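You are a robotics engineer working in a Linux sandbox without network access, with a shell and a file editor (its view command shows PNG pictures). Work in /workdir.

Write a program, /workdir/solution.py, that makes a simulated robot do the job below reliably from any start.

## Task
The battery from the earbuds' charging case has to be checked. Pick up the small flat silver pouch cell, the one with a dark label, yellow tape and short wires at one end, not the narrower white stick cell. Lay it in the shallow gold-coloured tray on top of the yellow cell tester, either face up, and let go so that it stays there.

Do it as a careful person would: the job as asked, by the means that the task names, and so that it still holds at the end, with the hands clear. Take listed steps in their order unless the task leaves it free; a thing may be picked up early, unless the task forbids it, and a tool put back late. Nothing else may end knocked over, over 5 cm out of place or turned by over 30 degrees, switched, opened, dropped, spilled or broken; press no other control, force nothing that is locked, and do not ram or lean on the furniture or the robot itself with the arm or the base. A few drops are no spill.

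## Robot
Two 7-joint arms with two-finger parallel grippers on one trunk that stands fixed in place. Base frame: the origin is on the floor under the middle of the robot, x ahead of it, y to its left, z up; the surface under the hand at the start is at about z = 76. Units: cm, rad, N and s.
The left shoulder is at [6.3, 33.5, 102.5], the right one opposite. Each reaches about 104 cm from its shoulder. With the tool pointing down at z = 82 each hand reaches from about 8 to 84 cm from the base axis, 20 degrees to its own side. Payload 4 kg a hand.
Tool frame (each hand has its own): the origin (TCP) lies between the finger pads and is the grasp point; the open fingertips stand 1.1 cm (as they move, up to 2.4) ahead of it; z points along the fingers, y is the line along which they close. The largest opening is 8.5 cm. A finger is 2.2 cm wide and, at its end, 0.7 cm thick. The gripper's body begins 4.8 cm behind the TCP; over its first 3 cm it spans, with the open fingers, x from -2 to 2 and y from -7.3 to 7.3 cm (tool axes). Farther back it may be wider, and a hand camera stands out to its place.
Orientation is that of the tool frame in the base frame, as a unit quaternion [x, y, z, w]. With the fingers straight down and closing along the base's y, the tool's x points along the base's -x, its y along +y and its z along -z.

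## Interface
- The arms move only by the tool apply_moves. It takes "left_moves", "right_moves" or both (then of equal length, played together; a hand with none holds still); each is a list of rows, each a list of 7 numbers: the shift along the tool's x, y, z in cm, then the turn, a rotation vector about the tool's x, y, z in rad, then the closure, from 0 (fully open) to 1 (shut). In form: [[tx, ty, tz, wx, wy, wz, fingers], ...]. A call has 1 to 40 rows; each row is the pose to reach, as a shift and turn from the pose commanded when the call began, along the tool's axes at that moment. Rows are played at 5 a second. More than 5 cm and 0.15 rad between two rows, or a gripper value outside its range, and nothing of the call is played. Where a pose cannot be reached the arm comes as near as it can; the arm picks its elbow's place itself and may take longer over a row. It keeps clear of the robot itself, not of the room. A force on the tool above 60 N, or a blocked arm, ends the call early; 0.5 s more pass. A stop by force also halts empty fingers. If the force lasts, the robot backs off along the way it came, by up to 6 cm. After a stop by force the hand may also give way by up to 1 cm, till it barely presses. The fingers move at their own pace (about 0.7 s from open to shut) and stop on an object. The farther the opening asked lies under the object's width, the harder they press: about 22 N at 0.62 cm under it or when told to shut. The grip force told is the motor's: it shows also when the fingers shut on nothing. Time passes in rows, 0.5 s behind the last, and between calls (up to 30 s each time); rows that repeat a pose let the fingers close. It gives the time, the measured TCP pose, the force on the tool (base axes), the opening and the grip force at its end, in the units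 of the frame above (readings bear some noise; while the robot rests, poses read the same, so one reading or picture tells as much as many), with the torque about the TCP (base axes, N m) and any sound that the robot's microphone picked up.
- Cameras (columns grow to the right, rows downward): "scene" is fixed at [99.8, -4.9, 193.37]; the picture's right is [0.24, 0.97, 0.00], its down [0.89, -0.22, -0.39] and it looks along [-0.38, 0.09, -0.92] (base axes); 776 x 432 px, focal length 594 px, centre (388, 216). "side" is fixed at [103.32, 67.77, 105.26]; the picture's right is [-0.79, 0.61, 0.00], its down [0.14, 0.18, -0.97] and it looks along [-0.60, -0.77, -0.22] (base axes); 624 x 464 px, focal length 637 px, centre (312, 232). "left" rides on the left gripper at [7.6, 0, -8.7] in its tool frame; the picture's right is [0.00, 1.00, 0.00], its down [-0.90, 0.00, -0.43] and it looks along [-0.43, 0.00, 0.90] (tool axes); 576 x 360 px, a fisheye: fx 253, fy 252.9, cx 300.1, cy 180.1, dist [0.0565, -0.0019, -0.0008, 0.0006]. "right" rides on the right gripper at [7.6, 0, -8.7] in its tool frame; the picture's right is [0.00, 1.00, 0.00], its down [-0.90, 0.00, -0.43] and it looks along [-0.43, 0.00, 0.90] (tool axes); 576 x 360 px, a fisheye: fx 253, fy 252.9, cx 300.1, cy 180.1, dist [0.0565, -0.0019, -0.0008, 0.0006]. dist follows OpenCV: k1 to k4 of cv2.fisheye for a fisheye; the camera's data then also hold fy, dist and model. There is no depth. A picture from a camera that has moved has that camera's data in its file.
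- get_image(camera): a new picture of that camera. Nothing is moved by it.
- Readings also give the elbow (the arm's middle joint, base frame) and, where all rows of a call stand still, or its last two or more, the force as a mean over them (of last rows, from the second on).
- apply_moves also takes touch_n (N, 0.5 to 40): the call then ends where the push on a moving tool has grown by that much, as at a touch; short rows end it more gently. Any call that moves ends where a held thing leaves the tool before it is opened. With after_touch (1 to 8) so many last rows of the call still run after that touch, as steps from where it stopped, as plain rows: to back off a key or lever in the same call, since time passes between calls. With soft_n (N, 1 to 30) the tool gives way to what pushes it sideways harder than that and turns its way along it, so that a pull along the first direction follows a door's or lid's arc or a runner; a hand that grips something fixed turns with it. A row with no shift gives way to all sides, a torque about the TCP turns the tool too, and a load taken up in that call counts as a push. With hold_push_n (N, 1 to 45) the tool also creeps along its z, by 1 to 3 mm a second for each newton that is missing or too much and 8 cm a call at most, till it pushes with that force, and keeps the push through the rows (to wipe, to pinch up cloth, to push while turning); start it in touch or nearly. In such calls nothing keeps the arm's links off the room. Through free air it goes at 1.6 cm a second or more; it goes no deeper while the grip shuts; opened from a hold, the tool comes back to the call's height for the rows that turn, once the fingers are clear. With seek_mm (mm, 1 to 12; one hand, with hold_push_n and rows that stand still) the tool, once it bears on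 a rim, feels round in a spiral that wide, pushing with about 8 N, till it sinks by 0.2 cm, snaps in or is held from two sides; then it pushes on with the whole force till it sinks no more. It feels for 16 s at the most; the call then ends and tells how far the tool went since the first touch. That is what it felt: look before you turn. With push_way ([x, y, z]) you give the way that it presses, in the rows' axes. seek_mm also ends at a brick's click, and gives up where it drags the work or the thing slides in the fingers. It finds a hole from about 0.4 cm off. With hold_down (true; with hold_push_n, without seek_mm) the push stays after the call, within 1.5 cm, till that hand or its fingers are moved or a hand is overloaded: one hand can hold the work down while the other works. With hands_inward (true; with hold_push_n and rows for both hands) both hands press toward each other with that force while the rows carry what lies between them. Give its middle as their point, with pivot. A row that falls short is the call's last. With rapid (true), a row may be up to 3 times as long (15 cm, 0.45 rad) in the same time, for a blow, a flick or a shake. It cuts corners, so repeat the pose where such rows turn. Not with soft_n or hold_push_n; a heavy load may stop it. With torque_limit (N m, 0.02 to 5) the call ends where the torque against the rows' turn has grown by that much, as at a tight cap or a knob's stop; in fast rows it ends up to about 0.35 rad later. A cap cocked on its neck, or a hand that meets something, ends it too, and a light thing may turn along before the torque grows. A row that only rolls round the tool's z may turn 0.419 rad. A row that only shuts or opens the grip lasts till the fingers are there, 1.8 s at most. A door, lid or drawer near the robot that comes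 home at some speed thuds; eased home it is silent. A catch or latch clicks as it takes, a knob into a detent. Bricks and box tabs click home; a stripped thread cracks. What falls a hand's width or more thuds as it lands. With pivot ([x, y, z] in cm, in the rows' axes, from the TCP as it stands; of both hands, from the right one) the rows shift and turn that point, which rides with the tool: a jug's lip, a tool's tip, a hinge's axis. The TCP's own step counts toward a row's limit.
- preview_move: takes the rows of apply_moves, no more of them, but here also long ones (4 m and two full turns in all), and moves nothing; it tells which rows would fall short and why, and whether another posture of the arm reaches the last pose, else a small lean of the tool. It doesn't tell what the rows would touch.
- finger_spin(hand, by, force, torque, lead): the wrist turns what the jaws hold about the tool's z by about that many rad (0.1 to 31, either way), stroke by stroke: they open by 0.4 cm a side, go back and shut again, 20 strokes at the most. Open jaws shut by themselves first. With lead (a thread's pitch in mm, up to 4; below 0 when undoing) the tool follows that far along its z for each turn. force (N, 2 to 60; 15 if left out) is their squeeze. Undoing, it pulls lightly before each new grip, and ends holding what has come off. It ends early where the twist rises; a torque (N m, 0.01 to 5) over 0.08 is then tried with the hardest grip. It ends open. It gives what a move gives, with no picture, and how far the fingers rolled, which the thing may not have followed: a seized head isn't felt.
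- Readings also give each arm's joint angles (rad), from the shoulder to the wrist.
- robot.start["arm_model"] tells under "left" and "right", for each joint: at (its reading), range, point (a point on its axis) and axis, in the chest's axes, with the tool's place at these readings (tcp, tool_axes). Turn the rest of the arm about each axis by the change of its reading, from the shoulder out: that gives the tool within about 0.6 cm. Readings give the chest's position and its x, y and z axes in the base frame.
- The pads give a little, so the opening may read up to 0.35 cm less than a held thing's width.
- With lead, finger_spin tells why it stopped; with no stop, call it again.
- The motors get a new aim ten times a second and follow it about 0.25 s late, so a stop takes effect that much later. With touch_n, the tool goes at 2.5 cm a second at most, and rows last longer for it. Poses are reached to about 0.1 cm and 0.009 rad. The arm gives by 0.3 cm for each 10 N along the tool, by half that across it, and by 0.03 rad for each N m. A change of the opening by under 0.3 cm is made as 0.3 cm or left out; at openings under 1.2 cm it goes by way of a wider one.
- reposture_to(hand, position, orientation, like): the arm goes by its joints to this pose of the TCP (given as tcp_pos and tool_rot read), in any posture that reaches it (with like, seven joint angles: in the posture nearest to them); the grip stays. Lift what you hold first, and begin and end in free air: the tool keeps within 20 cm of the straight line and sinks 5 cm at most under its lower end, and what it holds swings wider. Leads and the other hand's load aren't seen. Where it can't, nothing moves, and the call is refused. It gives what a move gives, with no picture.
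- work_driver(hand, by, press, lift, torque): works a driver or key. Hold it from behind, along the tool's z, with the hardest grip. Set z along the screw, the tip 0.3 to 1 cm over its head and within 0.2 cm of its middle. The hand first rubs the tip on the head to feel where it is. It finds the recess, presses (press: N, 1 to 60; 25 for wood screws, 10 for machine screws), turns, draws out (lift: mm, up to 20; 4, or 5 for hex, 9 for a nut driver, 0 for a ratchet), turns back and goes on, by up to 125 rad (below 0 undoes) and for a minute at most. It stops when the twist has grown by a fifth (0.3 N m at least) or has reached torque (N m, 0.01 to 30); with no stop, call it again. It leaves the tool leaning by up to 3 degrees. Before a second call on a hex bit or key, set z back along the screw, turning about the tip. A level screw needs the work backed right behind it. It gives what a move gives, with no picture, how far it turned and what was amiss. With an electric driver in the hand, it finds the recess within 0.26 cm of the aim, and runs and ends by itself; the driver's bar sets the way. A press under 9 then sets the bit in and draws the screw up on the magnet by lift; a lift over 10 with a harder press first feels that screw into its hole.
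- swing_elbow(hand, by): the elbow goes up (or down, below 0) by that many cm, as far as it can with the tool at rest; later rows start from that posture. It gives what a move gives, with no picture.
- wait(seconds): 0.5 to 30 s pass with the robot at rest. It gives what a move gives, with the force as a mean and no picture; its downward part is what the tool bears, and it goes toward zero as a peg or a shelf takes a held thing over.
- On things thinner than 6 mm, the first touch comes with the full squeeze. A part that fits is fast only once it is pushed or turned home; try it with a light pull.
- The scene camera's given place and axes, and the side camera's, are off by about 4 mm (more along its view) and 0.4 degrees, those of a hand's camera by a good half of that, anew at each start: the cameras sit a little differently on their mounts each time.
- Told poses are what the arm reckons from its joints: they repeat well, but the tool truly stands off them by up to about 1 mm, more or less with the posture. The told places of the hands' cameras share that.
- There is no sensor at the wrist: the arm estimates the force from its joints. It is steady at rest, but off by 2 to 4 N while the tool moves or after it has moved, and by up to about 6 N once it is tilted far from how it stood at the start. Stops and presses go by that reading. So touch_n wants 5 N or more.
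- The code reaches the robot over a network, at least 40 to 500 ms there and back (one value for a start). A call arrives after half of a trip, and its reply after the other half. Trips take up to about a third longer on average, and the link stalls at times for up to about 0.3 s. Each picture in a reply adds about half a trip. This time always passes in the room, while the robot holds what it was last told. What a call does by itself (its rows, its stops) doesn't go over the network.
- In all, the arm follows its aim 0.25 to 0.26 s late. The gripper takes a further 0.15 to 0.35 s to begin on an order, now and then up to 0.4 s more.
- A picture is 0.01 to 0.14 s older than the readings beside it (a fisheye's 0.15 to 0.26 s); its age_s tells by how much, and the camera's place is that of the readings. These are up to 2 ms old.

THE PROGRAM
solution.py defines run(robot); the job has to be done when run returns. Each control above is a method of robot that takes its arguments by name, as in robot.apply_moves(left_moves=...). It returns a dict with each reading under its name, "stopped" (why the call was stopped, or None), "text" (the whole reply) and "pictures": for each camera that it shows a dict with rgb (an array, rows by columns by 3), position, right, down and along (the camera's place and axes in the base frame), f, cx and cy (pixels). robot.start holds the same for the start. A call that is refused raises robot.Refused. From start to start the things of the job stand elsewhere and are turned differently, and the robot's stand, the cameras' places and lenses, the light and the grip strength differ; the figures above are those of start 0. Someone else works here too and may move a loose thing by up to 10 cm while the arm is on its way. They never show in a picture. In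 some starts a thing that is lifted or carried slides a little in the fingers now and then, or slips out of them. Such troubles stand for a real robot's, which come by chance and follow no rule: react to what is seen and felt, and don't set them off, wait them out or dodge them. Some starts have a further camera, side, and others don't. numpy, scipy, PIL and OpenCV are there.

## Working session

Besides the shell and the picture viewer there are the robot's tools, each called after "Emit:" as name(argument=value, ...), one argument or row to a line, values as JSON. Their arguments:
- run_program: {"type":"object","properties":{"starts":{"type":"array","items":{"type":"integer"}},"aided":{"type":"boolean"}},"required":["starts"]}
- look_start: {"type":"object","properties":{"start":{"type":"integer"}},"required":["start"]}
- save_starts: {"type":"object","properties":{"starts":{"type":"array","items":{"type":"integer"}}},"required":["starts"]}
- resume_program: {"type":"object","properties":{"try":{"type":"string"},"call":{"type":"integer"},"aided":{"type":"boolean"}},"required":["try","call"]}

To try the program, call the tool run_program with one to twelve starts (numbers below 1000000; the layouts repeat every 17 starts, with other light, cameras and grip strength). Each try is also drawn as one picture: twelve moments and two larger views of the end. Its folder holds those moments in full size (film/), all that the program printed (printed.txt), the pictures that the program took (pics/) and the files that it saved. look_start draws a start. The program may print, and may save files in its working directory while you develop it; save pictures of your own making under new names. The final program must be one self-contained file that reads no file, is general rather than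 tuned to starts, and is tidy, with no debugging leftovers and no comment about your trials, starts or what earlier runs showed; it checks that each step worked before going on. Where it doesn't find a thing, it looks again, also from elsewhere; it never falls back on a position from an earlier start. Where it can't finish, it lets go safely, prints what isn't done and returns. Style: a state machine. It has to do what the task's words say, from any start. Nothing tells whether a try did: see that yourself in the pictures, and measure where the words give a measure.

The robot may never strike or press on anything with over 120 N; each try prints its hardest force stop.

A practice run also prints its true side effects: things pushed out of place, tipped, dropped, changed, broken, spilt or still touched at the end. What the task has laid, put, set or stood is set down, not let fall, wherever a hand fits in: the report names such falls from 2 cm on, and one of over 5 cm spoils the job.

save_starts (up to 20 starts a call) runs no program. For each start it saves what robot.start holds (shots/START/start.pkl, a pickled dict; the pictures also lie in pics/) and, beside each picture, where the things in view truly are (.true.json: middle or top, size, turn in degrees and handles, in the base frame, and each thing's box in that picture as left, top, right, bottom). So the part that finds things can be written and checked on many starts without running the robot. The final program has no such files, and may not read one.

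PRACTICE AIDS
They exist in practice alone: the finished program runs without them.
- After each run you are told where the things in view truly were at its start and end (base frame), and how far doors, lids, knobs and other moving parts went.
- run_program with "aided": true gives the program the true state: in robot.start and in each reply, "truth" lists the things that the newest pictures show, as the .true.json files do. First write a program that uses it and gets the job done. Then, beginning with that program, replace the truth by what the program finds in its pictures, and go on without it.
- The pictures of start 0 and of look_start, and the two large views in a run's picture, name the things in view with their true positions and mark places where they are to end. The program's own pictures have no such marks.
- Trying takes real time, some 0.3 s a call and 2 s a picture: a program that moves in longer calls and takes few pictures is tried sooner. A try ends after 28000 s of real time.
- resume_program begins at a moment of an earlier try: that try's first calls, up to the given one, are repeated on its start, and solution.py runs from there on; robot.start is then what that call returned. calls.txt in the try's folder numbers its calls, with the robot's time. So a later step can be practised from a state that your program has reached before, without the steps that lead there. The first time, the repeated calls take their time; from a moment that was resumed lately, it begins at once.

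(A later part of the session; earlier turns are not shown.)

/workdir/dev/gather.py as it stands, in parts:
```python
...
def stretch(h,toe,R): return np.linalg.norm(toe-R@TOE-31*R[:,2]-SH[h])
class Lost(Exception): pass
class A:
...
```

Emit:
run_program(
  starts=[1,2,3,4,5,8],
  aided=true,
)

```text
start 1: the program ran to its end; ended at 29 s after 28 calls; force stops 0; side effects: none; picture: runs/003_start1/film.png
truly, at the start (base frame, cm): pouch cell middle [71.8, 19.2, 76.4], turned -164.0 degrees; cell tester tray top [76.5, -13.0, 80.7], turned -90.0 degrees; blue charging case lid middle [66.4, 29.3, 77.4], turned to -0.0 degrees (shut 0.0, open 105.0); earbud charging case middle [68.8, 29.4, 77.4], turned 93.0 degrees; silicone ear tip middle [68.0, -21.0, 76.3], turned -98.0 degrees; tweezer leaf middle [72.8, 27.7, 76.5], turned to 3.0 degrees (shut 0.0, open 3.0); cell test button middle [73.0, -15.9, 78.4], slid to -0.0 (shut 0.0, open 0.2); tweezers middle [72.0, 27.5, 76.2], turned -152.0 degrees; steel prying pick middle [74.5, 23.2, 76.3], turned 1.0 degrees; charging circuit board middle [69.5, -30.5, 76.2], turned -104.0 degrees; torn rubber mat middle [74.8, 24.7, 76.1], turned -90.0 degrees; cell tester middle [76.5, -13.0, 78.6], turned -90.0 degrees; cleaning brush middle [66.0, 3.1, 76.7], turned -88.0 degrees; rubber band middle [68.9, 47.0, 76.4]; pliers handle middle [76.5, 15.6, 76.5], turned to -0.0 degrees (shut 0.0, open 25.0); rubber band middle [68.2, 48.5, 76.3]
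truly, at the end (base frame, cm): pouch cell middle [75.9, -12.6, 81.0], turned 146.0 degrees; cell tester tray top [76.5, -13.0, 80.7], turned -90.0 degrees; cell tester middle [76.5, -13.0, 78.6], turned -90.0 degrees; precision screwdriver middle [69.6, 1.9, 76.4], turned 76.0 degrees; metal spudger middle [72.2, 1.4, 76.2], turned -102.0 degrees; cleaning brush middle [66.0, 3.1, 76.7], turned -88.0 degrees; silicone ear tip middle [68.0, -21.0, 76.3], turned -98.0 degrees; cleaning cloth middle [81.9, 0.4, 77.2], its own corners [[78.3, 6.9, 76.3], [77.8, 6.4, 76.9], [76.1, 5.9, 77.2], [78.3, 7.0, 78.0]], 28% lying open; white charging case lid middle [92.4, -8.4, 86.3], turned to -0.0 degrees (shut 0.0, open 105.0); earbud stem cover middle [78.0, 7.6, 76.3], turned 162.0 degrees; white earbud middle [78.2, 8.6, 76.7], turned 162.0 degrees; alcohol dispenser middle [84.5, -25.0, 79.9], turned -90.0 degrees; silicone ear tip middle [77.6, 10.1, 76.5], turned 162.0 degrees; earbud charging case middle [94.7, -7.8, 86.3], turned 104.0 degrees; charging circuit board middle [69.5, -30.5, 76.2], turned -104.0 degrees; charging circuit board middle [76.0, -31.5, 76.2], turned -82.0 degrees
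truly, parts that move: blue charging case lid turns from 0 (shut) to 105 (open) degrees: -0 at the start, -0 to -0 on the way, -0 at the end; tweezer leaf turns from 0 (shut) to 3 (open) degrees: 3 at the start, 3 to 3 on the way, 3 at the end; cell test button slides from 0 (shut) to 2 (open) mm: -0 at the start, -0 to -0 on the way, -0 at the end; pliers handle turns from 0 (shut) to 25 (open) degrees: -0 at the start, -0 to -0 on the way, -0 at the end; white charging case lid turns from 0 (shut) to 105 (open) degrees: -0 at the start, -0 to -0 on the way, -0 at the end; soldering heat dial turns from 0 (shut) to 270 (open) degrees: 0 at the start, 0 to 0 on the way, 0 at the end
go park right [ 43.11 -39.96  99.65] err [0.01 0.04 0.05] 0.003  [1.5, 0.4, 1.4] 8.51 str 47.4 2.2 []
go turn left [50.   27.99 98.06] err [ 0.   -0.01  0.06] 0.003  [0.1, -0.6, -0.3] 8.51 str 52.8 5.3 []
go look left [68.56 20.2  87.08] err [ 0.01 -0.03 -0.05] 0.002  [0.4, 0.4, 0.0] 0.0 str 52.8 8.2 []
go hover left [72.53 19.35 79.67] err [ 0.05 -0.04  0.04] 0.007  [0.2, -0.1, 0.7] 2.29 str 57.0 9.7 []
go low left [72.34 19.47 76.97] err [-0.11  0.08 -0.06] 0.008  [0.4, -0.8, -0.1] 2.29 str 56.7 10.8 []
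go touch left [72.42 19.4  76.12] err [-0.04 -0.01  0.59] 0.005 stopped in row 10 (left hand): the force on the tool changed by as much as was asked; the commanded pose now lies on the row's line, as far along as t [0.4, 0.4, 1.9] 2.29 str 56.5 13.4 []
go close left [72.43 19.37 76.15] err [-0.01 -0.02 -0.  ] 0.004  [0.2, -0.2, 1.5] 1.61 str 56.5 14.8 []
go lift left [72.5  19.37 79.15] err [ 0.02 -0.02  0.02] 0.008  [1.8, 0.4, -0.4] 1.61 str 56.9 16.1 []
place tilt 27.291831180523296
go up left [72.43 19.46 83.11] err [-0.01  0.06 -0.02] 0.012  [1.5, -0.8, -1.1] 1.61 str 57.5 17.2 []
go pre left [70.74 -9.17 83.19] err [ 0.06 -0.02 -0.01] 0.009  [0.8, 0.7, -0.4] 1.61 str 63.8 20.0 []
go over left [ 76.42 -13.01  82.13] err [-0.09 -0.02 -0.07] 0.005  [1.0, 0.0, 1.0] 1.61 str 70.6 21.3 []
held {'name': 'pouch cell', 'centre': [75.8, -12.6, 82.4], 'size': [3.8, 1.6, 0.5], 'yaw': 147.0, 'tilt': 3, 'foot_top_z': [82.0, 82.7]} [ 76.42145514 -13.00984117  82.13295681]
go set left [ 76.53 -13.02  80.69] err [ 0.05 -0.03  0.59] 0.008 stopped in row 14 (left hand): the force on the tool changed by as much as was asked; the commanded pose now lies on the row's line, as far along as t [0.7, 0.5, 1.9] 1.61 str 70.3 25.0 []
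go open left [ 76.49 -12.94  80.71] err [-0.06  0.07 -0.01] 0.006  [0.6, 0.7, 0.5] 2.55 str 70.4 26.3 []
go rise left [ 76.54 -13.04  84.7 ] err [ 0.05 -0.03  0.  ] 0.01  [0.6, 0.6, 0.2] 2.6 str 71.0 27.2 []
go back left [70.63 -9.12 86.7 ] err [-0.03  0.02  0.  ] 0.003  [0.6, 0.1, 0.1] 2.55 str 64.5 28.6 []
MOVED 28.6 pouch cell [75.8, -12.6, 82.4] 147.0 -> [75.9, -12.6, 81.0] 146.0 0
END {'name': 'pouch cell', 'centre': [75.9, -12.6, 81.0], 'size': [3.8, 1.6, 0.5], 'yaw': 146.0, 'tilt': 0, 'foot_top_z': [80.7, 81.2]} [ 76.5 -13.   80.7]

start 2: the program ran to its end; ended at 32 s after 28 calls; force stops 0; side effects: none; picture: runs/003_start2/film.png
truly, at the start (base frame, cm): pouch cell middle [68.8, 20.8, 76.4], turned 153.0 degrees; cell tester tray top [76.5, -13.0, 80.7], turned -90.0 degrees; blue charging case lid middle [66.4, 29.3, 77.4], turned to -0.0 degrees (shut 0.0, open 105.0); earbud charging case middle [68.8, 29.4, 77.4], turned 93.0 degrees; silicone ear tip middle [68.0, -21.0, 76.3], turned -98.0 degrees; charging circuit board middle [69.5, -30.5, 76.2], turned -104.0 degrees; tweezer leaf middle [72.8, 27.7, 76.5], turned to 3.0 degrees (shut 0.0, open 3.0); cell test button middle [73.0, -15.9, 78.4], slid to -0.0 (shut 0.0, open 0.2); tweezers middle [72.0, 27.5, 76.2], turned -152.0 degrees; rubber band middle [68.9, 47.0, 76.4]; steel prying pick middle [74.5, 23.2, 76.3], turned 1.0 degrees; torn rubber mat middle [74.8, 24.7, 76.1], turned -90.0 degrees; rubber band middle [68.2, 48.5, 76.3]; charging circuit board middle [76.0, -31.5, 76.2], turned -82.0 degrees; cell tester middle [76.5, -13.0, 78.6], turned -90.0 degrees; earbud circuit board middle [79.1, 29.6, 77.3], turned 75.0 degrees
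truly, at the end (base frame, cm): pouch cell middle [75.9, -12.6, 81.0], turned 147.0 degrees; cell tester tray top [76.5, -13.0, 80.7], turned -90.0 degrees; cell tester middle [76.5, -13.0, 78.6], turned -90.0 degrees; cell test button middle [73.0, -15.9, 78.4], slid to -0.0 (shut 0.0, open 0.2); precision screwdriver middle [69.6, 1.9, 76.4], turned 76.0 degrees; metal spudger middle [72.2, 1.4, 76.2], turned -102.0 degrees; cleaning brush middle [66.0, 3.1, 76.7], turned -88.0 degrees; silicone ear tip middle [68.0, -21.0, 76.3], turned -98.0 degrees; cleaning cloth middle [81.9, 0.4, 77.2], its own corners [[78.3, 6.9, 76.3], [77.8, 6.4, 76.9], [76.1, 5.9, 77.2], [78.3, 7.0, 78.0]], 28% lying open; white charging case lid middle [92.4, -8.4, 86.3], turned to -0.0 degrees (shut 0.0, open 105.0); earbud stem cover middle [78.0, 7.6, 76.3], turned 162.0 degrees; white earbud middle [78.2, 8.6, 76.7], turned 162.0 degrees; alcohol dispenser middle [84.5, -25.0, 79.9], turned -90.0 degrees; silicone ear tip middle [77.6, 10.1, 76.5], turned 162.0 degrees; earbud charging case middle [94.7, -7.8, 86.3], turned 104.0 degrees; charging circuit board middle [69.5, -30.5, 76.2], turned -104.0 degrees
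truly, parts that move: blue charging case lid turns from 0 (shut) to 105 (open) degrees: -0 at the start, -0 to -0 on the way, -0 at the end; tweezer leaf turns from 0 (shut) to 3 (open) degrees: 3 at the start, 3 to 3 on the way, 3 at the end; cell test button slides from 0 (shut) to 2 (open) mm: -0 at the start, -0 to -0 on the way, -0 at the end; pliers handle turns from 0 (shut) to 25 (open) degrees: -0 at the start, -0 to -0 on the way, -0 at the end; white charging case lid turns from 0 (shut) to 105 (open) degrees: -0 at the start, -0 to -0 on the way, -0 at the end
go park right [ 43.08 -39.95  99.58] err [-0.02  0.05 -0.02] 0.003  [-1.5, 1.9, -0.4] 8.51 str 47.4 2.2 []
go turn left [49.93 28.05 98.04] err [-0.07  0.04  0.04] 0.005  [-0.4, -0.2, 0.7] 8.51 str 52.6 5.4 []
go look left [65.63 21.3  87.13] err [ 0.13  0.01 -0.  ] 0.004  [-1.2, 1.0, 1.9] 0.0 str 49.8 8.8 []
go hover left [69.35 20.51 79.67] err [-0.06  0.03  0.04] 0.004  [-0.4, 0.8, 0.4] 2.28 str 52.5 10.3 []
go low left [69.42 20.45 77.02] err [ 0.01 -0.03 -0.01] 0.004  [-1.7, 0.0, 0.8] 2.28 str 52.2 11.3 []
go touch left [69.44 20.41 76.22] err [ 0.01 -0.06  0.69] 0.01 stopped in row 9 (left hand): the force on the tool changed by as much as was asked; the commanded pose now lies on the row's line, as far along as th [-1.2, 0.0, 2.6] 2.28 str 52.0 13.8 []
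go close left [69.4  20.43 76.25] err [-0.04  0.02 -0.  ] 0.004  [-1.2, 1.5, 0.2] 1.6 str 52.1 15.4 []
go lift left [69.36 20.5  79.08] err [-0.06 -0.   -0.05] 0.007  [0.0, 1.6, 0.8] 1.6 str 52.4 16.8 []
place tilt 27.291831180523296
go up left [69.43 20.51 83.14] err [0.03 0.02 0.01] 0.008  [-0.8, -0.4, 0.7] 1.6 str 53.1 18.0 []
go pre left [70.74 -9.12 83.33] err [0.06 0.01 0.13] 0.008  [-1.6, 0.9, 0.7] 1.6 str 63.8 21.6 []
go over left [ 76.52 -13.02  82.07] err [ 0.03 -0.01 -0.13] 0.006  [-1.5, 1.9, 0.6] 1.6 str 70.6 23.7 []
held {'name': 'pouch cell', 'centre': [75.9, -12.7, 82.0], 'size': [3.8, 1.6, 0.5], 'yaw': 147.0, 'tilt': 2, 'foot_top_z': [81.6, 82.3]} [ 76.51928755 -13.01586943  82.07252553]
go set left [ 76.48 -12.98  81.06] err [-0.01  0.03  0.96] 0.006 stopped in row 13 (left hand): the force on the tool changed by as much as was asked; the commanded pose now lies on the row's line, as far along as t [0.0, 2.7, 2.2] 1.6 str 70.3 27.1 []
go open left [ 76.39 -12.95  81.07] err [-0.11  0.03 -0.02] 0.009  [-1.2, 1.3, 0.6] 2.58 str 70.4 28.4 []
go rise left [ 76.59 -13.07  84.57] err [ 0.09 -0.09 -0.13] 0.007  [-0.8, 0.1, -0.5] 2.58 str 71.0 30.2 []
go back left [70.64 -9.08 86.81] err [-0.01  0.07  0.11] 0.006  [-0.2, 0.7, 0.2] 2.58 str 64.5 31.5 []
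MOVED 31.5 pouch cell [75.9, -12.7, 82.0] 147.0 -> [75.9, -12.6, 81.0] 147.0 0
END {'name': 'pouch cell', 'centre': [75.9, -12.6, 81.0], 'size': [3.8, 1.6, 0.5], 'yaw': 147.0, 'tilt': 0, 'foot_top_z': [80.7, 81.2]} [ 76.5 -13.   80.7]

start 3: the program ran to its end; ended at 31 s after 28 calls; force stops 0; side effects: none; picture: runs/003_start3/film.png
truly, at the start (base frame, cm): pouch cell middle [70.5, 24.0, 76.4], turned -73.0 degrees; cell tester tray top [76.5, -8.0, 80.7], turned -90.0 degrees; silicone ear tip middle [68.0, -16.0, 76.3], turned -98.0 degrees; blue charging case lid middle [66.4, 34.3, 77.4], turned to -0.0 degrees (shut 0.0, open 105.0); charging circuit board middle [69.5, -25.5, 76.2], turned -104.0 degrees; earbud charging case middle [68.8, 34.4, 77.4], turned 93.0 degrees; cell tester middle [76.5, -8.0, 78.6], turned -90.0 degrees; cleaning brush middle [66.0, 8.1, 76.7], turned -88.0 degrees; tweezer leaf middle [72.8, 32.7, 76.5], turned to 3.0 degrees (shut 0.0, open 3.0); tweezers middle [72.0, 32.5, 76.2], turned -152.0 degrees; steel prying pick middle [74.5, 28.2, 76.3], turned 1.0 degrees; charging circuit board middle [76.0, -26.5, 76.2], turned -82.0 degrees; torn rubber mat middle [74.8, 29.7, 76.1], turned -90.0 degrees; precision screwdriver middle [69.6, 6.9, 76.4], turned 76.0 degrees; pliers handle middle [76.5, 20.6, 76.5], turned to -0.0 degrees (shut 0.0, open 25.0); metal spudger middle [72.2, 6.4, 76.2], turned -102.0 degrees
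truly, at the end (base frame, cm): pouch cell middle [77.1, -8.2, 81.0], turned -31.0 degrees; cell tester tray top [76.5, -8.0, 80.7], turned -90.0 degrees; cell tester middle [76.5, -8.0, 78.6], turned -90.0 degrees; precision screwdriver middle [69.6, 6.9, 76.4], turned 76.0 degrees; metal spudger middle [72.2, 6.4, 76.2], turned -102.0 degrees; silicone ear tip middle [68.0, -16.0, 76.3], turned -98.0 degrees; cleaning brush middle [66.0, 8.1, 76.7], turned -88.0 degrees; cleaning cloth middle [81.9, 5.4, 77.2], its own corners [[78.3, 11.9, 76.3], [77.8, 11.4, 76.9], [76.1, 10.9, 77.2], [78.3, 12.0, 78.0]], 28% lying open; white charging case lid middle [92.4, -3.4, 86.3], turned to -0.0 degrees (shut 0.0, open 105.0); earbud stem cover middle [78.0, 12.6, 76.3], turned 162.0 degrees; white earbud middle [78.2, 13.6, 76.7], turned 162.0 degrees; alcohol dispenser middle [84.5, -20.0, 79.9], turned -90.0 degrees; silicone ear tip middle [77.6, 15.1, 76.5], turned 162.0 degrees; earbud charging case middle [94.7, -2.8, 86.3], turned 104.0 degrees; charging circuit board middle [69.5, -25.5, 76.2], turned -104.0 degrees; charging circuit board middle [76.0, -26.5, 76.2], turned -82.0 degrees
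truly, parts that move: blue charging case lid turns from 0 (shut) to 105 (open) degrees: -0 at the start, -0 to -0 on the way, -0 at the end; tweezer leaf turns from 0 (shut) to 3 (open) degrees: 3 at the start, 3 to 3 on the way, 3 at the end; pliers handle turns from 0 (shut) to 25 (open) degrees: -0 at the start, -0 to -0 on the way, -0 at the end; cell test button slides from 0 (shut) to 2 (open) mm: -0 at the start, -0 to -0 on the way, -0 at the end; white charging case lid turns from 0 (shut) to 105 (open) degrees: -0 at the start, -0 to -0 on the way, -0 at the end; soldering heat dial turns from 0 (shut) to 270 (open) degrees: 0 at the start, 0 to 0 on the way, 0 at the end
go park right [ 43.1  -40.04  99.64] err [ 0.   -0.04  0.04] 0.003  [-0.9, 1.1, 1.7] 8.53 str 47.4 2.4 []
go turn left [50.04 28.02 98.  ] err [0.04 0.01 0.  ] 0.003  [-0.3, 0.5, 0.9] 8.53 str 52.8 5.6 []
go look left [66.27 25.2  87.13] err [-0.06  0.   -0.  ] 0.004  [-0.6, 0.3, 0.5] 0.0 str 49.9 8.5 []
go hover left [70.36 24.69 79.62] err [ 0.05  0.03 -0.01] 0.007  [-0.5, 0.6, 2.0] 2.27 str 60.8 11.0 []
go low left [70.35 24.61 77.06] err [ 0.06 -0.06  0.03] 0.004  [0.3, 0.3, 1.2] 2.27 str 60.5 12.1 []
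go touch left [70.25 24.62 76.16] err [-0.04 -0.05  0.63] 0.004 stopped in row 10 (left hand): the force on the tool changed by as much as was asked; the commanded pose now lies on the row's line, as far along as t [1.0, 1.2, 4.5] 2.27 str 60.4 14.8 []
go close left [70.27 24.62 76.18] err [ 0.02  0.02 -0.01] 0.007  [-0.1, 1.3, 3.7] 1.58 str 60.4 16.2 []
go lift left [70.24 24.7  79.03] err [-0.04  0.03 -0.1 ] 0.005  [-1.0, 2.4, 1.1] 1.58 str 60.7 17.6 []
place tilt 25.0
go up left [70.29 24.68 83.18] err [-0.02  0.02  0.05] 0.007  [-0.2, -0.5, 0.7] 1.58 str 61.3 18.7 []
go pre left [70.52 -4.43 83.22] err [ 0.05 -0.    0.02] 0.005  [0.3, 1.3, 1.6] 1.58 str 62.5 21.4 []
go over left [76.4  -8.14 82.16] err [-0.11 -0.14 -0.04] 0.003  [0.0, 0.6, 1.7] 1.58 str 69.2 22.9 []
held {'name': 'pouch cell', 'centre': [77.0, -8.4, 82.4], 'size': [3.8, 1.6, 0.5], 'yaw': -31.0, 'tilt': 1, 'foot_top_z': [82.1, 82.7]} [76.39739284 -8.13731692 82.15999168]
go set left [76.61 -8.   80.72] err [0.1  0.   0.62] 0.003 stopped in row 14 (left hand): the force on the tool changed by as much as was asked; the commanded pose now lies on the row's line, as far along as t [-0.8, 0.6, 2.0] 1.58 str 68.9 26.6 []
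go open left [76.5  -7.96 80.7 ] err [-0.11  0.04 -0.05] 0.005  [0.4, -0.1, 0.7] 2.59 str 69.1 27.9 []
go rise left [76.48 -8.   84.74] err [-0.03  0.    0.04] 0.005  [-0.4, -1.1, -1.0] 2.59 str 69.6 28.9 []
go back left [70.53 -4.32 86.7 ] err [ 0.05  0.12 -0.  ] 0.004  [-0.2, 0.7, 2.9] 2.59 str 63.2 30.3 []
MOVED 30.3 pouch cell [77.0, -8.4, 82.4] -31.0 -> [77.1, -8.2, 81.0] -31.0 0
END {'name': 'pouch cell', 'centre': [77.1, -8.2, 81.0], 'size': [3.8, 1.6, 0.5], 'yaw': -31.0, 'tilt': 0, 'foot_top_z': [80.7, 81.2]} [76.5 -8.  80.7]

start 4: the program ran to its end; ended at 40 s after 28 calls; force stops 0; side effects: none; picture: runs/003_start4/film.png
truly, at the start (base frame, cm): pouch cell middle [70.0, 20.5, 76.4], turned -122.0 degrees; cell tester tray top [76.5, -13.0, 80.7], turned -90.0 degrees; silicone ear tip middle [68.0, -21.0, 76.3], turned -98.0 degrees; charging circuit board middle [69.5, -30.5, 76.2], turned -104.0 degrees; cell test button middle [73.0, -15.9, 78.4], slid to -0.0 (shut 0.0, open 0.2); blue charging case lid middle [66.4, 29.3, 77.4], turned to -0.0 degrees (shut 0.0, open 105.0); charging circuit board middle [76.0, -31.5, 76.2], turned -82.0 degrees; earbud charging case middle [68.8, 29.4, 77.4], turned 93.0 degrees; cell tester middle [76.5, -13.0, 78.6], turned -90.0 degrees; tweezer leaf middle [72.8, 27.7, 76.5], turned to 3.0 degrees (shut 0.0, open 3.0); tweezers middle [72.0, 27.5, 76.2], turned -152.0 degrees; alcohol dispenser middle [84.5, -25.0, 79.9], turned -90.0 degrees; length of solder wire middle [82.1, -35.2, 76.0], turned -80.0 degrees; steel prying pick middle [74.5, 23.2, 76.3], turned 1.0 degrees; torn rubber mat middle [74.8, 24.7, 76.1], turned -90.0 degrees; precision screwdriver middle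 [69.6, 1.9, 76.4], turned 76.0 degrees
truly, at the end (base frame, cm): pouch cell middle [75.8, -12.5, 81.0], turned 147.0 degrees; cell tester tray top [76.5, -13.0, 80.7], turned -90.0 degrees; cell tester middle [76.5, -13.0, 78.6], turned -90.0 degrees; precision screwdriver middle [69.6, 1.9, 76.4], turned 76.0 degrees; metal spudger middle [72.2, 1.4, 76.2], turned -102.0 degrees; cleaning brush middle [66.0, 3.1, 76.7], turned -88.0 degrees; silicone ear tip middle [68.0, -21.0, 76.3], turned -98.0 degrees; cleaning cloth middle [81.9, 0.4, 77.2], its own corners [[78.3, 6.9, 76.3], [77.8, 6.4, 76.9], [76.1, 5.9, 77.2], [78.3, 7.0, 78.0]], 28% lying open; white charging case lid middle [92.4, -8.4, 86.3], turned to -0.0 degrees (shut 0.0, open 105.0); earbud stem cover middle [78.0, 7.6, 76.3], turned 162.0 degrees; white earbud middle [78.2, 8.6, 76.7], turned 162.0 degrees; alcohol dispenser middle [84.5, -25.0, 79.9], turned -90.0 degrees; silicone ear tip middle [77.6, 10.1, 76.5], turned 162.0 degrees; earbud charging case middle [94.7, -7.8, 86.3], turned 104.0 degrees; charging circuit board middle [69.5, -30.5, 76.2], turned -104.0 degrees; charging circuit board middle [76.0, -31.5, 76.2], turned -82.0 degrees
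truly, parts that move: cell test button slides from 0 (shut) to 2 (open) mm: -0 at the start, -0 to -0 on the way, -0 at the end; blue charging case lid turns from 0 (shut) to 105 (open) degrees: -0 at the start, -0 to -0 on the way, -0 at the end; tweezer leaf turns from 0 (shut) to 3 (open) degrees: 3 at the start, 3 to 3 on the way, 3 at the end; pliers handle turns from 0 (shut) to 25 (open) degrees: -0 at the start, -0 to -0 on the way, -0 at the end; white charging case lid turns from 0 (shut) to 105 (open) degrees: -0 at the start, -0 to -0 on the way, -0 at the end
go park right [ 43.1  -39.98  99.61] err [-0.01  0.02  0.  ] 0.006  [-0.3, -0.3, -1.6] 8.51 str 47.4 2.3 []
go turn left [50.03 28.03 97.99] err [ 0.03  0.03 -0.01] 0.003  [1.0, -0.7, 0.1] 8.51 str 52.6 6.1 []
go look left [66.38 21.91 87.19] err [-0.06  0.07  0.06] 0.003  [-0.2, -0.4, 0.4] 0.0 str 50.5 10.2 []
go hover left [70.37 21.07 79.58] err [ 0.   -0.02 -0.05] 0.006  [0.4, -1.1, 0.1] 2.29 str 62.3 13.3 []
go low left [70.35 21.09 77.04] err [-0.02 -0.    0.01] 0.003  [1.5, -1.2, -0.3] 2.29 str 62.0 14.8 []
go touch left [70.43 21.06 76.17] err [ 0.06 -0.03  0.64] 0.007 stopped in row 11 (left hand): the force on the tool changed by as much as was asked; the commanded pose now lies on the row's line, as far along as t [1.2, -1.3, -0.5] 2.29 str 61.9 18.3 []
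go close left [70.4  21.08 76.2 ] err [-0.04  0.03 -0.  ] 0.004  [1.7, -1.2, -0.5] 1.61 str 62.0 20.3 []
go lift left [70.3  21.17 79.1 ] err [-0.07  0.09 -0.03] 0.004  [1.1, 0.3, -1.3] 1.61 str 62.2 22.2 []
place tilt 27.291831180523296
go up left [70.5  21.09 83.14] err [0.14 0.01 0.01] 0.005  [0.7, -1.5, -1.9] 1.61 str 62.8 24.0 []
go pre left [70.58 -9.12 83.1 ] err [-0.08  0.01 -0.1 ] 0.005  [-0.1, -0.3, 0.5] 1.61 str 63.8 27.9 []
go over left [ 76.49 -13.12  82.22] err [-0.01 -0.12  0.02] 0.007  [-0.6, -1.5, 0.6] 1.61 str 70.6 29.9 []
held {'name': 'pouch cell', 'centre': [75.8, -12.6, 82.4], 'size': [3.8, 1.6, 0.5], 'yaw': 147.0, 'tilt': 2, 'foot_top_z': [82.1, 82.8]} [ 76.49385618 -13.1206676   82.22291449]
go set left [ 76.47 -12.97  80.74] err [-0.03  0.03  0.64] 0.003 stopped in row 15 (left hand): the force on the tool changed by as much as was asked; the commanded pose now lies on the row's line, as far along as t [-0.7, -0.6, 1.7] 1.61 str 70.3 34.4 []
go open left [ 76.47 -12.97  80.72] err [ 0.    0.   -0.05] 0.003  [-0.2, -0.7, 0.8] 2.6 str 70.3 36.0 []
go rise left [ 76.5  -13.    84.74] err [0.   0.   0.04] 0.003  [-0.4, -0.7, 0.3] 2.6 str 71.0 37.6 []
go back left [70.65 -9.09 86.71] err [-0.02  0.06  0.01] 0.009  [0.0, -0.5, 0.2] 2.6 str 64.5 39.2 []
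MOVED 39.2 pouch cell [75.8, -12.6, 82.4] 147.0 -> [75.8, -12.5, 81.0] 147.0 0
END {'name': 'pouch cell', 'centre': [75.8, -12.5, 81.0], 'size': [3.8, 1.6, 0.5], 'yaw': 147.0, 'tilt': 0, 'foot_top_z': [80.7, 81.2]} [ 76.5 -13.   80.7]

start 5: the program ran to its end; ended at 34 s after 28 calls; force stops 0; side effects: none; picture: runs/003_start5/film.png
truly, at the start (base frame, cm): pouch cell middle [70.7, 15.5, 76.4], turned 39.0 degrees; cell tester tray top [76.5, -18.0, 80.7], turned -90.0 degrees; silicone ear tip middle [68.0, -26.0, 76.3], turned -98.0 degrees; cell test button middle [73.0, -20.9, 78.4], slid to -0.0 (shut 0.0, open 0.2); charging circuit board middle [69.5, -35.5, 76.2], turned -104.0 degrees; cell tester middle [76.5, -18.0, 78.6], turned -90.0 degrees; cleaning brush middle [66.0, -1.9, 76.7], turned -88.0 degrees; precision screwdriver middle [69.6, -3.1, 76.4], turned 76.0 degrees; charging circuit board middle [76.0, -36.5, 76.2], turned -82.0 degrees; metal spudger middle [72.2, -3.5, 76.2], turned -102.0 degrees; alcohol dispenser middle [84.5, -30.0, 79.9], turned -90.0 degrees; braided usb plug middle [67.1, 53.3, 76.3], turned -6.0 degrees; rubber band middle [69.7, 52.3, 76.1]; braided usb cable middle [69.2, 53.5, 74.0]; rubber band middle [71.3, 53.1, 76.1]; cleaning cloth middle [81.9, -4.6, 77.2], its own corners [[78.3, 2.0, 76.3], [77.8, 1.4, 76.9], [76.1, 0.9, 77.2], [78.3, 2.0, 78.0]], 28% lying open
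truly, at the end (base frame, cm): pouch cell middle [77.1, -18.5, 81.0], turned -36.0 degrees; cell tester tray top [76.5, -18.0, 80.7], turned -90.0 degrees; cell tester middle [76.5, -18.0, 78.6], turned -90.0 degrees; precision screwdriver middle [69.6, -3.1, 76.4], turned 76.0 degrees; metal spudger middle [72.2, -3.5, 76.2], turned -102.0 degrees; cleaning brush middle [66.0, -1.9, 76.7], turned -88.0 degrees; silicone ear tip middle [68.0, -26.0, 76.3], turned -98.0 degrees; cleaning cloth middle [81.9, -4.6, 77.2], its own corners [[78.3, 2.0, 76.3], [77.8, 1.4, 76.9], [76.1, 0.9, 77.2], [78.3, 2.0, 78.0]], 28% lying open; white charging case lid middle [92.4, -13.4, 86.3], turned to -0.0 degrees (shut 0.0, open 105.0); earbud stem cover middle [78.0, 2.6, 76.3], turned 162.0 degrees; white earbud middle [78.2, 3.6, 76.7], turned 162.0 degrees; alcohol dispenser middle [84.5, -30.0, 79.9], turned -90.0 degrees; silicone ear tip middle [77.6, 5.1, 76.5], turned 162.0 degrees; earbud charging case middle [94.7, -12.8, 86.3], turned 104.0 degrees; charging circuit board middle [69.5, -35.5, 76.2], turned -104.0 degrees; charging circuit board middle [76.0, -36.5, 76.2], turned -82.0 degrees
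truly, parts that move: cell test button slides from 0 (shut) to 2 (open) mm: -0 at the start, -0 to -0 on the way, -0 at the end; blue charging case lid turns from 0 (shut) to 105 (open) degrees: -0 at the start, -0 to -0 on the way, -0 at the end; tweezer leaf turns from 0 (shut) to 3 (open) degrees: 3 at the start, 3 to 3 on the way, 3 at the end; pliers handle turns from 0 (shut) to 25 (open) degrees: -0 at the start, -0 to -0 on the way, -0 at the end; white charging case lid turns from 0 (shut) to 105 (open) degrees: -0 at the start, -0 to -0 on the way, -0 at the end
go park right [ 43.02 -40.04  99.61] err [-0.09 -0.04  0.01] 0.004  [2.0, 0.7, 0.3] 8.51 str 47.4 2.0 []
go turn left [50.   27.93 97.91] err [ 0.01 -0.08 -0.09] 0.007  [1.2, -1.7, -0.4] 8.51 str 52.6 5.6 []
go look left [66.43 16.22 87.3 ] err [0.11 0.05 0.17] 0.006  [-0.6, -0.7, -0.1] 0.0 str 51.7 9.4 []
go hover left [70.18 15.04 79.69] err [-0.   -0.02  0.06] 0.005  [0.4, -1.5, 1.0] 2.29 str 60.5 11.8 []
go low left [70.14 15.06 77.02] err [-0.02 -0.   -0.01] 0.003  [0.1, -0.7, -0.1] 2.29 str 60.2 13.1 []
go touch left [70.15 15.04 76.16] err [-0.   -0.01  0.63] 0.005 stopped in row 9 (left hand): the force on the tool changed by as much as was asked; the commanded pose now lies on the row's line, as far along as th [-1.5, -0.9, 2.6] 2.29 str 60.1 15.8 []
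go close left [70.23 15.08 76.2 ] err [0.06 0.03 0.01] 0.007  [-1.3, -1.0, -0.8] 1.59 str 60.1 17.5 []
go lift left [70.07 15.03 79.13] err [-0.08 -0.03 -0.  ] 0.005  [1.1, -3.1, -1.4] 1.59 str 60.4 19.1 []
place tilt 32.44845133670071
go up left [70.17 15.13 83.19] err [0.01 0.08 0.06] 0.004  [-0.6, -2.8, -1.3] 1.59 str 61.0 20.4 []
go pre left [ 70.78 -13.91  83.01] err [-0.08 -0.05 -0.19] 0.005  [0.9, -0.8, -0.5] 1.59 str 63.8 23.6 []
go over left [ 76.44 -18.02  82.2 ] err [-0.06 -0.02  0.  ] 0.003  [0.7, -0.1, -1.4] 1.59 str 70.6 25.3 []
held {'name': 'pouch cell', 'centre': [77.0, -18.5, 82.5], 'size': [3.8, 1.6, 0.5], 'yaw': -36.0, 'tilt': 7, 'foot_top_z': [82.0, 83.0]} [ 76.4396014  -18.01642268  82.20398763]
go set left [ 76.53 -17.99  80.88] err [0.03 0.01 0.78] 0.003 stopped in row 12 (left hand): the force on the tool changed by as much as was asked; the commanded pose now lies on the row's line, as far along as t [-0.3, -1.6, 2.4] 1.59 str 70.4 28.6 []
go open left [ 76.53 -17.99  80.87] err [ 0.   -0.01 -0.04] 0.003  [-0.3, -1.7, 1.8] 2.59 str 70.5 30.0 []
go rise left [ 76.47 -17.93  84.71] err [-0.05  0.08  0.  ] 0.009  [0.5, -1.1, 1.5] 2.59 str 70.9 31.1 []
go back left [ 70.89 -13.92  86.71] err [ 0.04 -0.05  0.01] 0.005  [0.6, -1.5, -0.7] 2.59 str 64.4 33.1 []
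MOVED 33.1 pouch cell [77.0, -18.5, 82.5] -36.0 -> [77.1, -18.5, 81.0] -36.0 0
END {'name': 'pouch cell', 'centre': [77.1, -18.5, 81.0], 'size': [3.8, 1.6, 0.5], 'yaw': -36.0, 'tilt': 0, 'foot_top_z': [80.7, 81.2]} [ 76.5 -18.   80.7]

start 8: the program ran to its end; ended at 35 s after 28 calls; force stops 0; side effects: none; picture: runs/003_start8/film.png
truly, at the start (base frame, cm): pouch cell middle [77.4, 18.3, 76.4], turned -97.0 degrees; cell tester tray top [81.5, -13.0, 80.7], turned -90.0 degrees; blue charging case lid middle [71.4, 29.3, 77.4], turned to -0.0 degrees (shut 0.0, open 105.0); silicone ear tip middle [73.0, -21.0, 76.3], turned -98.0 degrees; earbud charging case middle [73.8, 29.4, 77.4], turned 93.0 degrees; charging circuit board middle [74.5, -30.5, 76.2], turned -104.0 degrees; tweezer leaf middle [77.8, 27.7, 76.5], turned to 3.0 degrees (shut 0.0, open 3.0); tweezers middle [77.0, 27.5, 76.2], turned -152.0 degrees; steel prying pick middle [79.5, 23.2, 76.3], turned 1.0 degrees; cell tester middle [81.5, -13.0, 78.6], turned -90.0 degrees; cleaning brush middle [71.0, 3.1, 76.7], turned -88.0 degrees; torn rubber mat middle [79.8, 24.7, 76.1], turned -90.0 degrees; charging circuit board middle [81.0, -31.5, 76.2], turned -82.0 degrees; precision screwdriver middle [74.6, 1.9, 76.4], turned 76.0 degrees; pliers handle middle [81.5, 15.6, 76.5], turned to -0.0 degrees (shut 0.0, open 25.0); rubber band middle [73.9, 47.1, 76.4]
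truly, at the end (base frame, cm): pouch cell middle [82.1, -13.4, 81.0], turned -31.0 degrees; cell tester tray top [81.5, -13.0, 80.7], turned -90.0 degrees; cell tester middle [81.5, -13.0, 78.6], turned -90.0 degrees; precision screwdriver middle [74.6, 1.9, 76.4], turned 76.0 degrees; metal spudger middle [77.2, 1.5, 76.2], turned -102.0 degrees; cleaning brush middle [71.0, 3.1, 76.7], turned -88.0 degrees; silicone ear tip middle [73.0, -21.0, 76.3], turned -98.0 degrees; cleaning cloth middle [86.9, 0.4, 77.2], its own corners [[83.3, 7.0, 76.3], [82.8, 6.4, 76.9], [81.1, 5.9, 77.2], [83.3, 7.0, 78.0]], 28% lying open; white charging case lid middle [97.4, -8.4, 86.3], turned to -0.0 degrees (shut 0.0, open 105.0); earbud stem cover middle [83.0, 7.6, 76.3], turned 162.0 degrees; white earbud middle [83.2, 8.6, 76.7], turned 162.0 degrees; alcohol dispenser middle [89.5, -25.0, 79.9], turned -90.0 degrees; silicone ear tip middle [82.6, 10.1, 76.5], turned 162.0 degrees; earbud charging case middle [99.7, -7.8, 86.3], turned 104.0 degrees; charging circuit board middle [74.5, -30.5, 76.2], turned -104.0 degrees; charging circuit board middle [81.0, -31.5, 76.2], turned -82.0 degrees
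truly, parts that move: blue charging case lid turns from 0 (shut) to 105 (open) degrees: -0 at the start, -0 to -0 on the way, -0 at the end; tweezer leaf turns from 0 (shut) to 3 (open) degrees: 3 at the start, 3 to 3 on the way, 3 at the end; pliers handle turns from 0 (shut) to 25 (open) degrees: -0 at the start, -0 to -0 on the way, -0 at the end; cell test button slides from 0 (shut) to 2 (open) mm: -0 at the start, -0 to -0 on the way, -0 at the end; white charging case lid turns from 0 (shut) to 105 (open) degrees: -0 at the start, -0 to -0 on the way, -0 at the end
go park right [ 43.06 -40.05  99.57] err [-0.05 -0.05 -0.03] 0.003  [0.1, 0.3, 0.3] 8.52 str 47.4 2.0 []
go turn left [50.01 27.98 98.  ] err [ 0.01 -0.02  0.  ] 0.003  [-0.1, -0.3, 1.2] 8.52 str 52.8 5.5 []
go look left [73.6  19.84 87.12] err [ 0.03  0.06 -0.01] 0.002  [1.7, -1.6, 0.6] 0.0 str 57.6 8.8 []
go hover left [77.45 18.95 79.66] err [-0.03 -0.04  0.03] 0.004  [-0.9, -1.0, -0.6] 2.28 str 71.4 12.2 []
go low left [77.49 19.11 77.04] err [0.01 0.12 0.01] 0.006  [-0.7, 0.4, -0.3] 2.28 str 71.2 13.6 []
go touch left [77.47 19.01 76.21] err [-0.01  0.02  0.68] 0.005 stopped in row 11 (left hand): the force on the tool changed by as much as was asked; the commanded pose now lies on the row's line, as far along as t [-0.7, -2.0, 1.7] 2.28 str 71.1 16.7 []
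go close left [77.46 19.   76.23] err [-0.01 -0.01 -0.01] 0.003  [-0.4, -1.5, 0.8] 1.61 str 71.1 18.4 []
go lift left [77.45 19.04 79.01] err [-0.05  0.06 -0.13] 0.009  [-1.7, -1.6, -1.1] 1.61 str 71.3 20.3 []
place tilt 34.740282517224
go up left [77.49 18.89 83.26] err [ 0.02 -0.1   0.13] 0.007  [0.9, 0.0, -1.5] 1.61 str 71.9 21.7 []
go pre left [75.64 -9.26 83.29] err [0.08 0.07 0.09] 0.008  [1.2, -0.9, -2.2] 1.61 str 63.9 24.9 []
go over left [ 81.55 -12.93  82.05] err [ 0.06  0.07 -0.15] 0.005  [0.1, 0.0, 1.7] 1.61 str 70.7 26.5 []
held {'name': 'pouch cell', 'centre': [82.2, -13.4, 82.4], 'size': [3.8, 1.6, 0.5], 'yaw': -32.0, 'tilt': 10, 'foot_top_z': [81.8, 83.0]} [ 81.5520884  -12.93233768  82.04898464]
go set left [ 81.52 -13.07  80.91] err [ 0.01 -0.06  0.81] 0.004 stopped in row 14 (left hand): the force on the tool changed by as much as was asked; the commanded pose now lies on the row's line, as far along as t [0.6, -1.5, 2.0] 1.61 str 70.5 30.5 []
go open left [ 81.42 -13.02  80.91] err [-0.09  0.04 -0.03] 0.005  [1.1, -1.1, 1.0] 2.59 str 70.6 31.9 []
go rise left [ 81.53 -12.96  84.68] err [ 0.03  0.04 -0.02] 0.009  [1.4, -1.5, 0.2] 2.59 str 71.0 33.0 []
go back left [75.52 -9.35 86.76] err [-0.03 -0.03  0.06] 0.002  [1.4, 0.8, -0.7] 2.59 str 64.5 34.4 []
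MOVED 34.4 pouch cell [82.2, -13.4, 82.4] -32.0 -> [82.1, -13.4, 81.0] -31.0 0
END {'name': 'pouch cell', 'centre': [82.1, -13.4, 81.0], 'size': [3.8, 1.6, 0.5], 'yaw': -31.0, 'tilt': 0, 'foot_top_z': [80.7, 81.2]} [ 81.5 -13.   80.7]
```

```bash
cd /workdir; python3 - <<'E'
s=open('dev/gather.py').read()
s=s.replace("class Lost(Exception): pass","""import builtins
def print(*a):
    with open('log.txt','a') as f: builtins.print(*a,file=f)
""")
open('dev/gather.py','w').write(s); open('solution.py','w').write(s)
E
```

```text
(no output)
```

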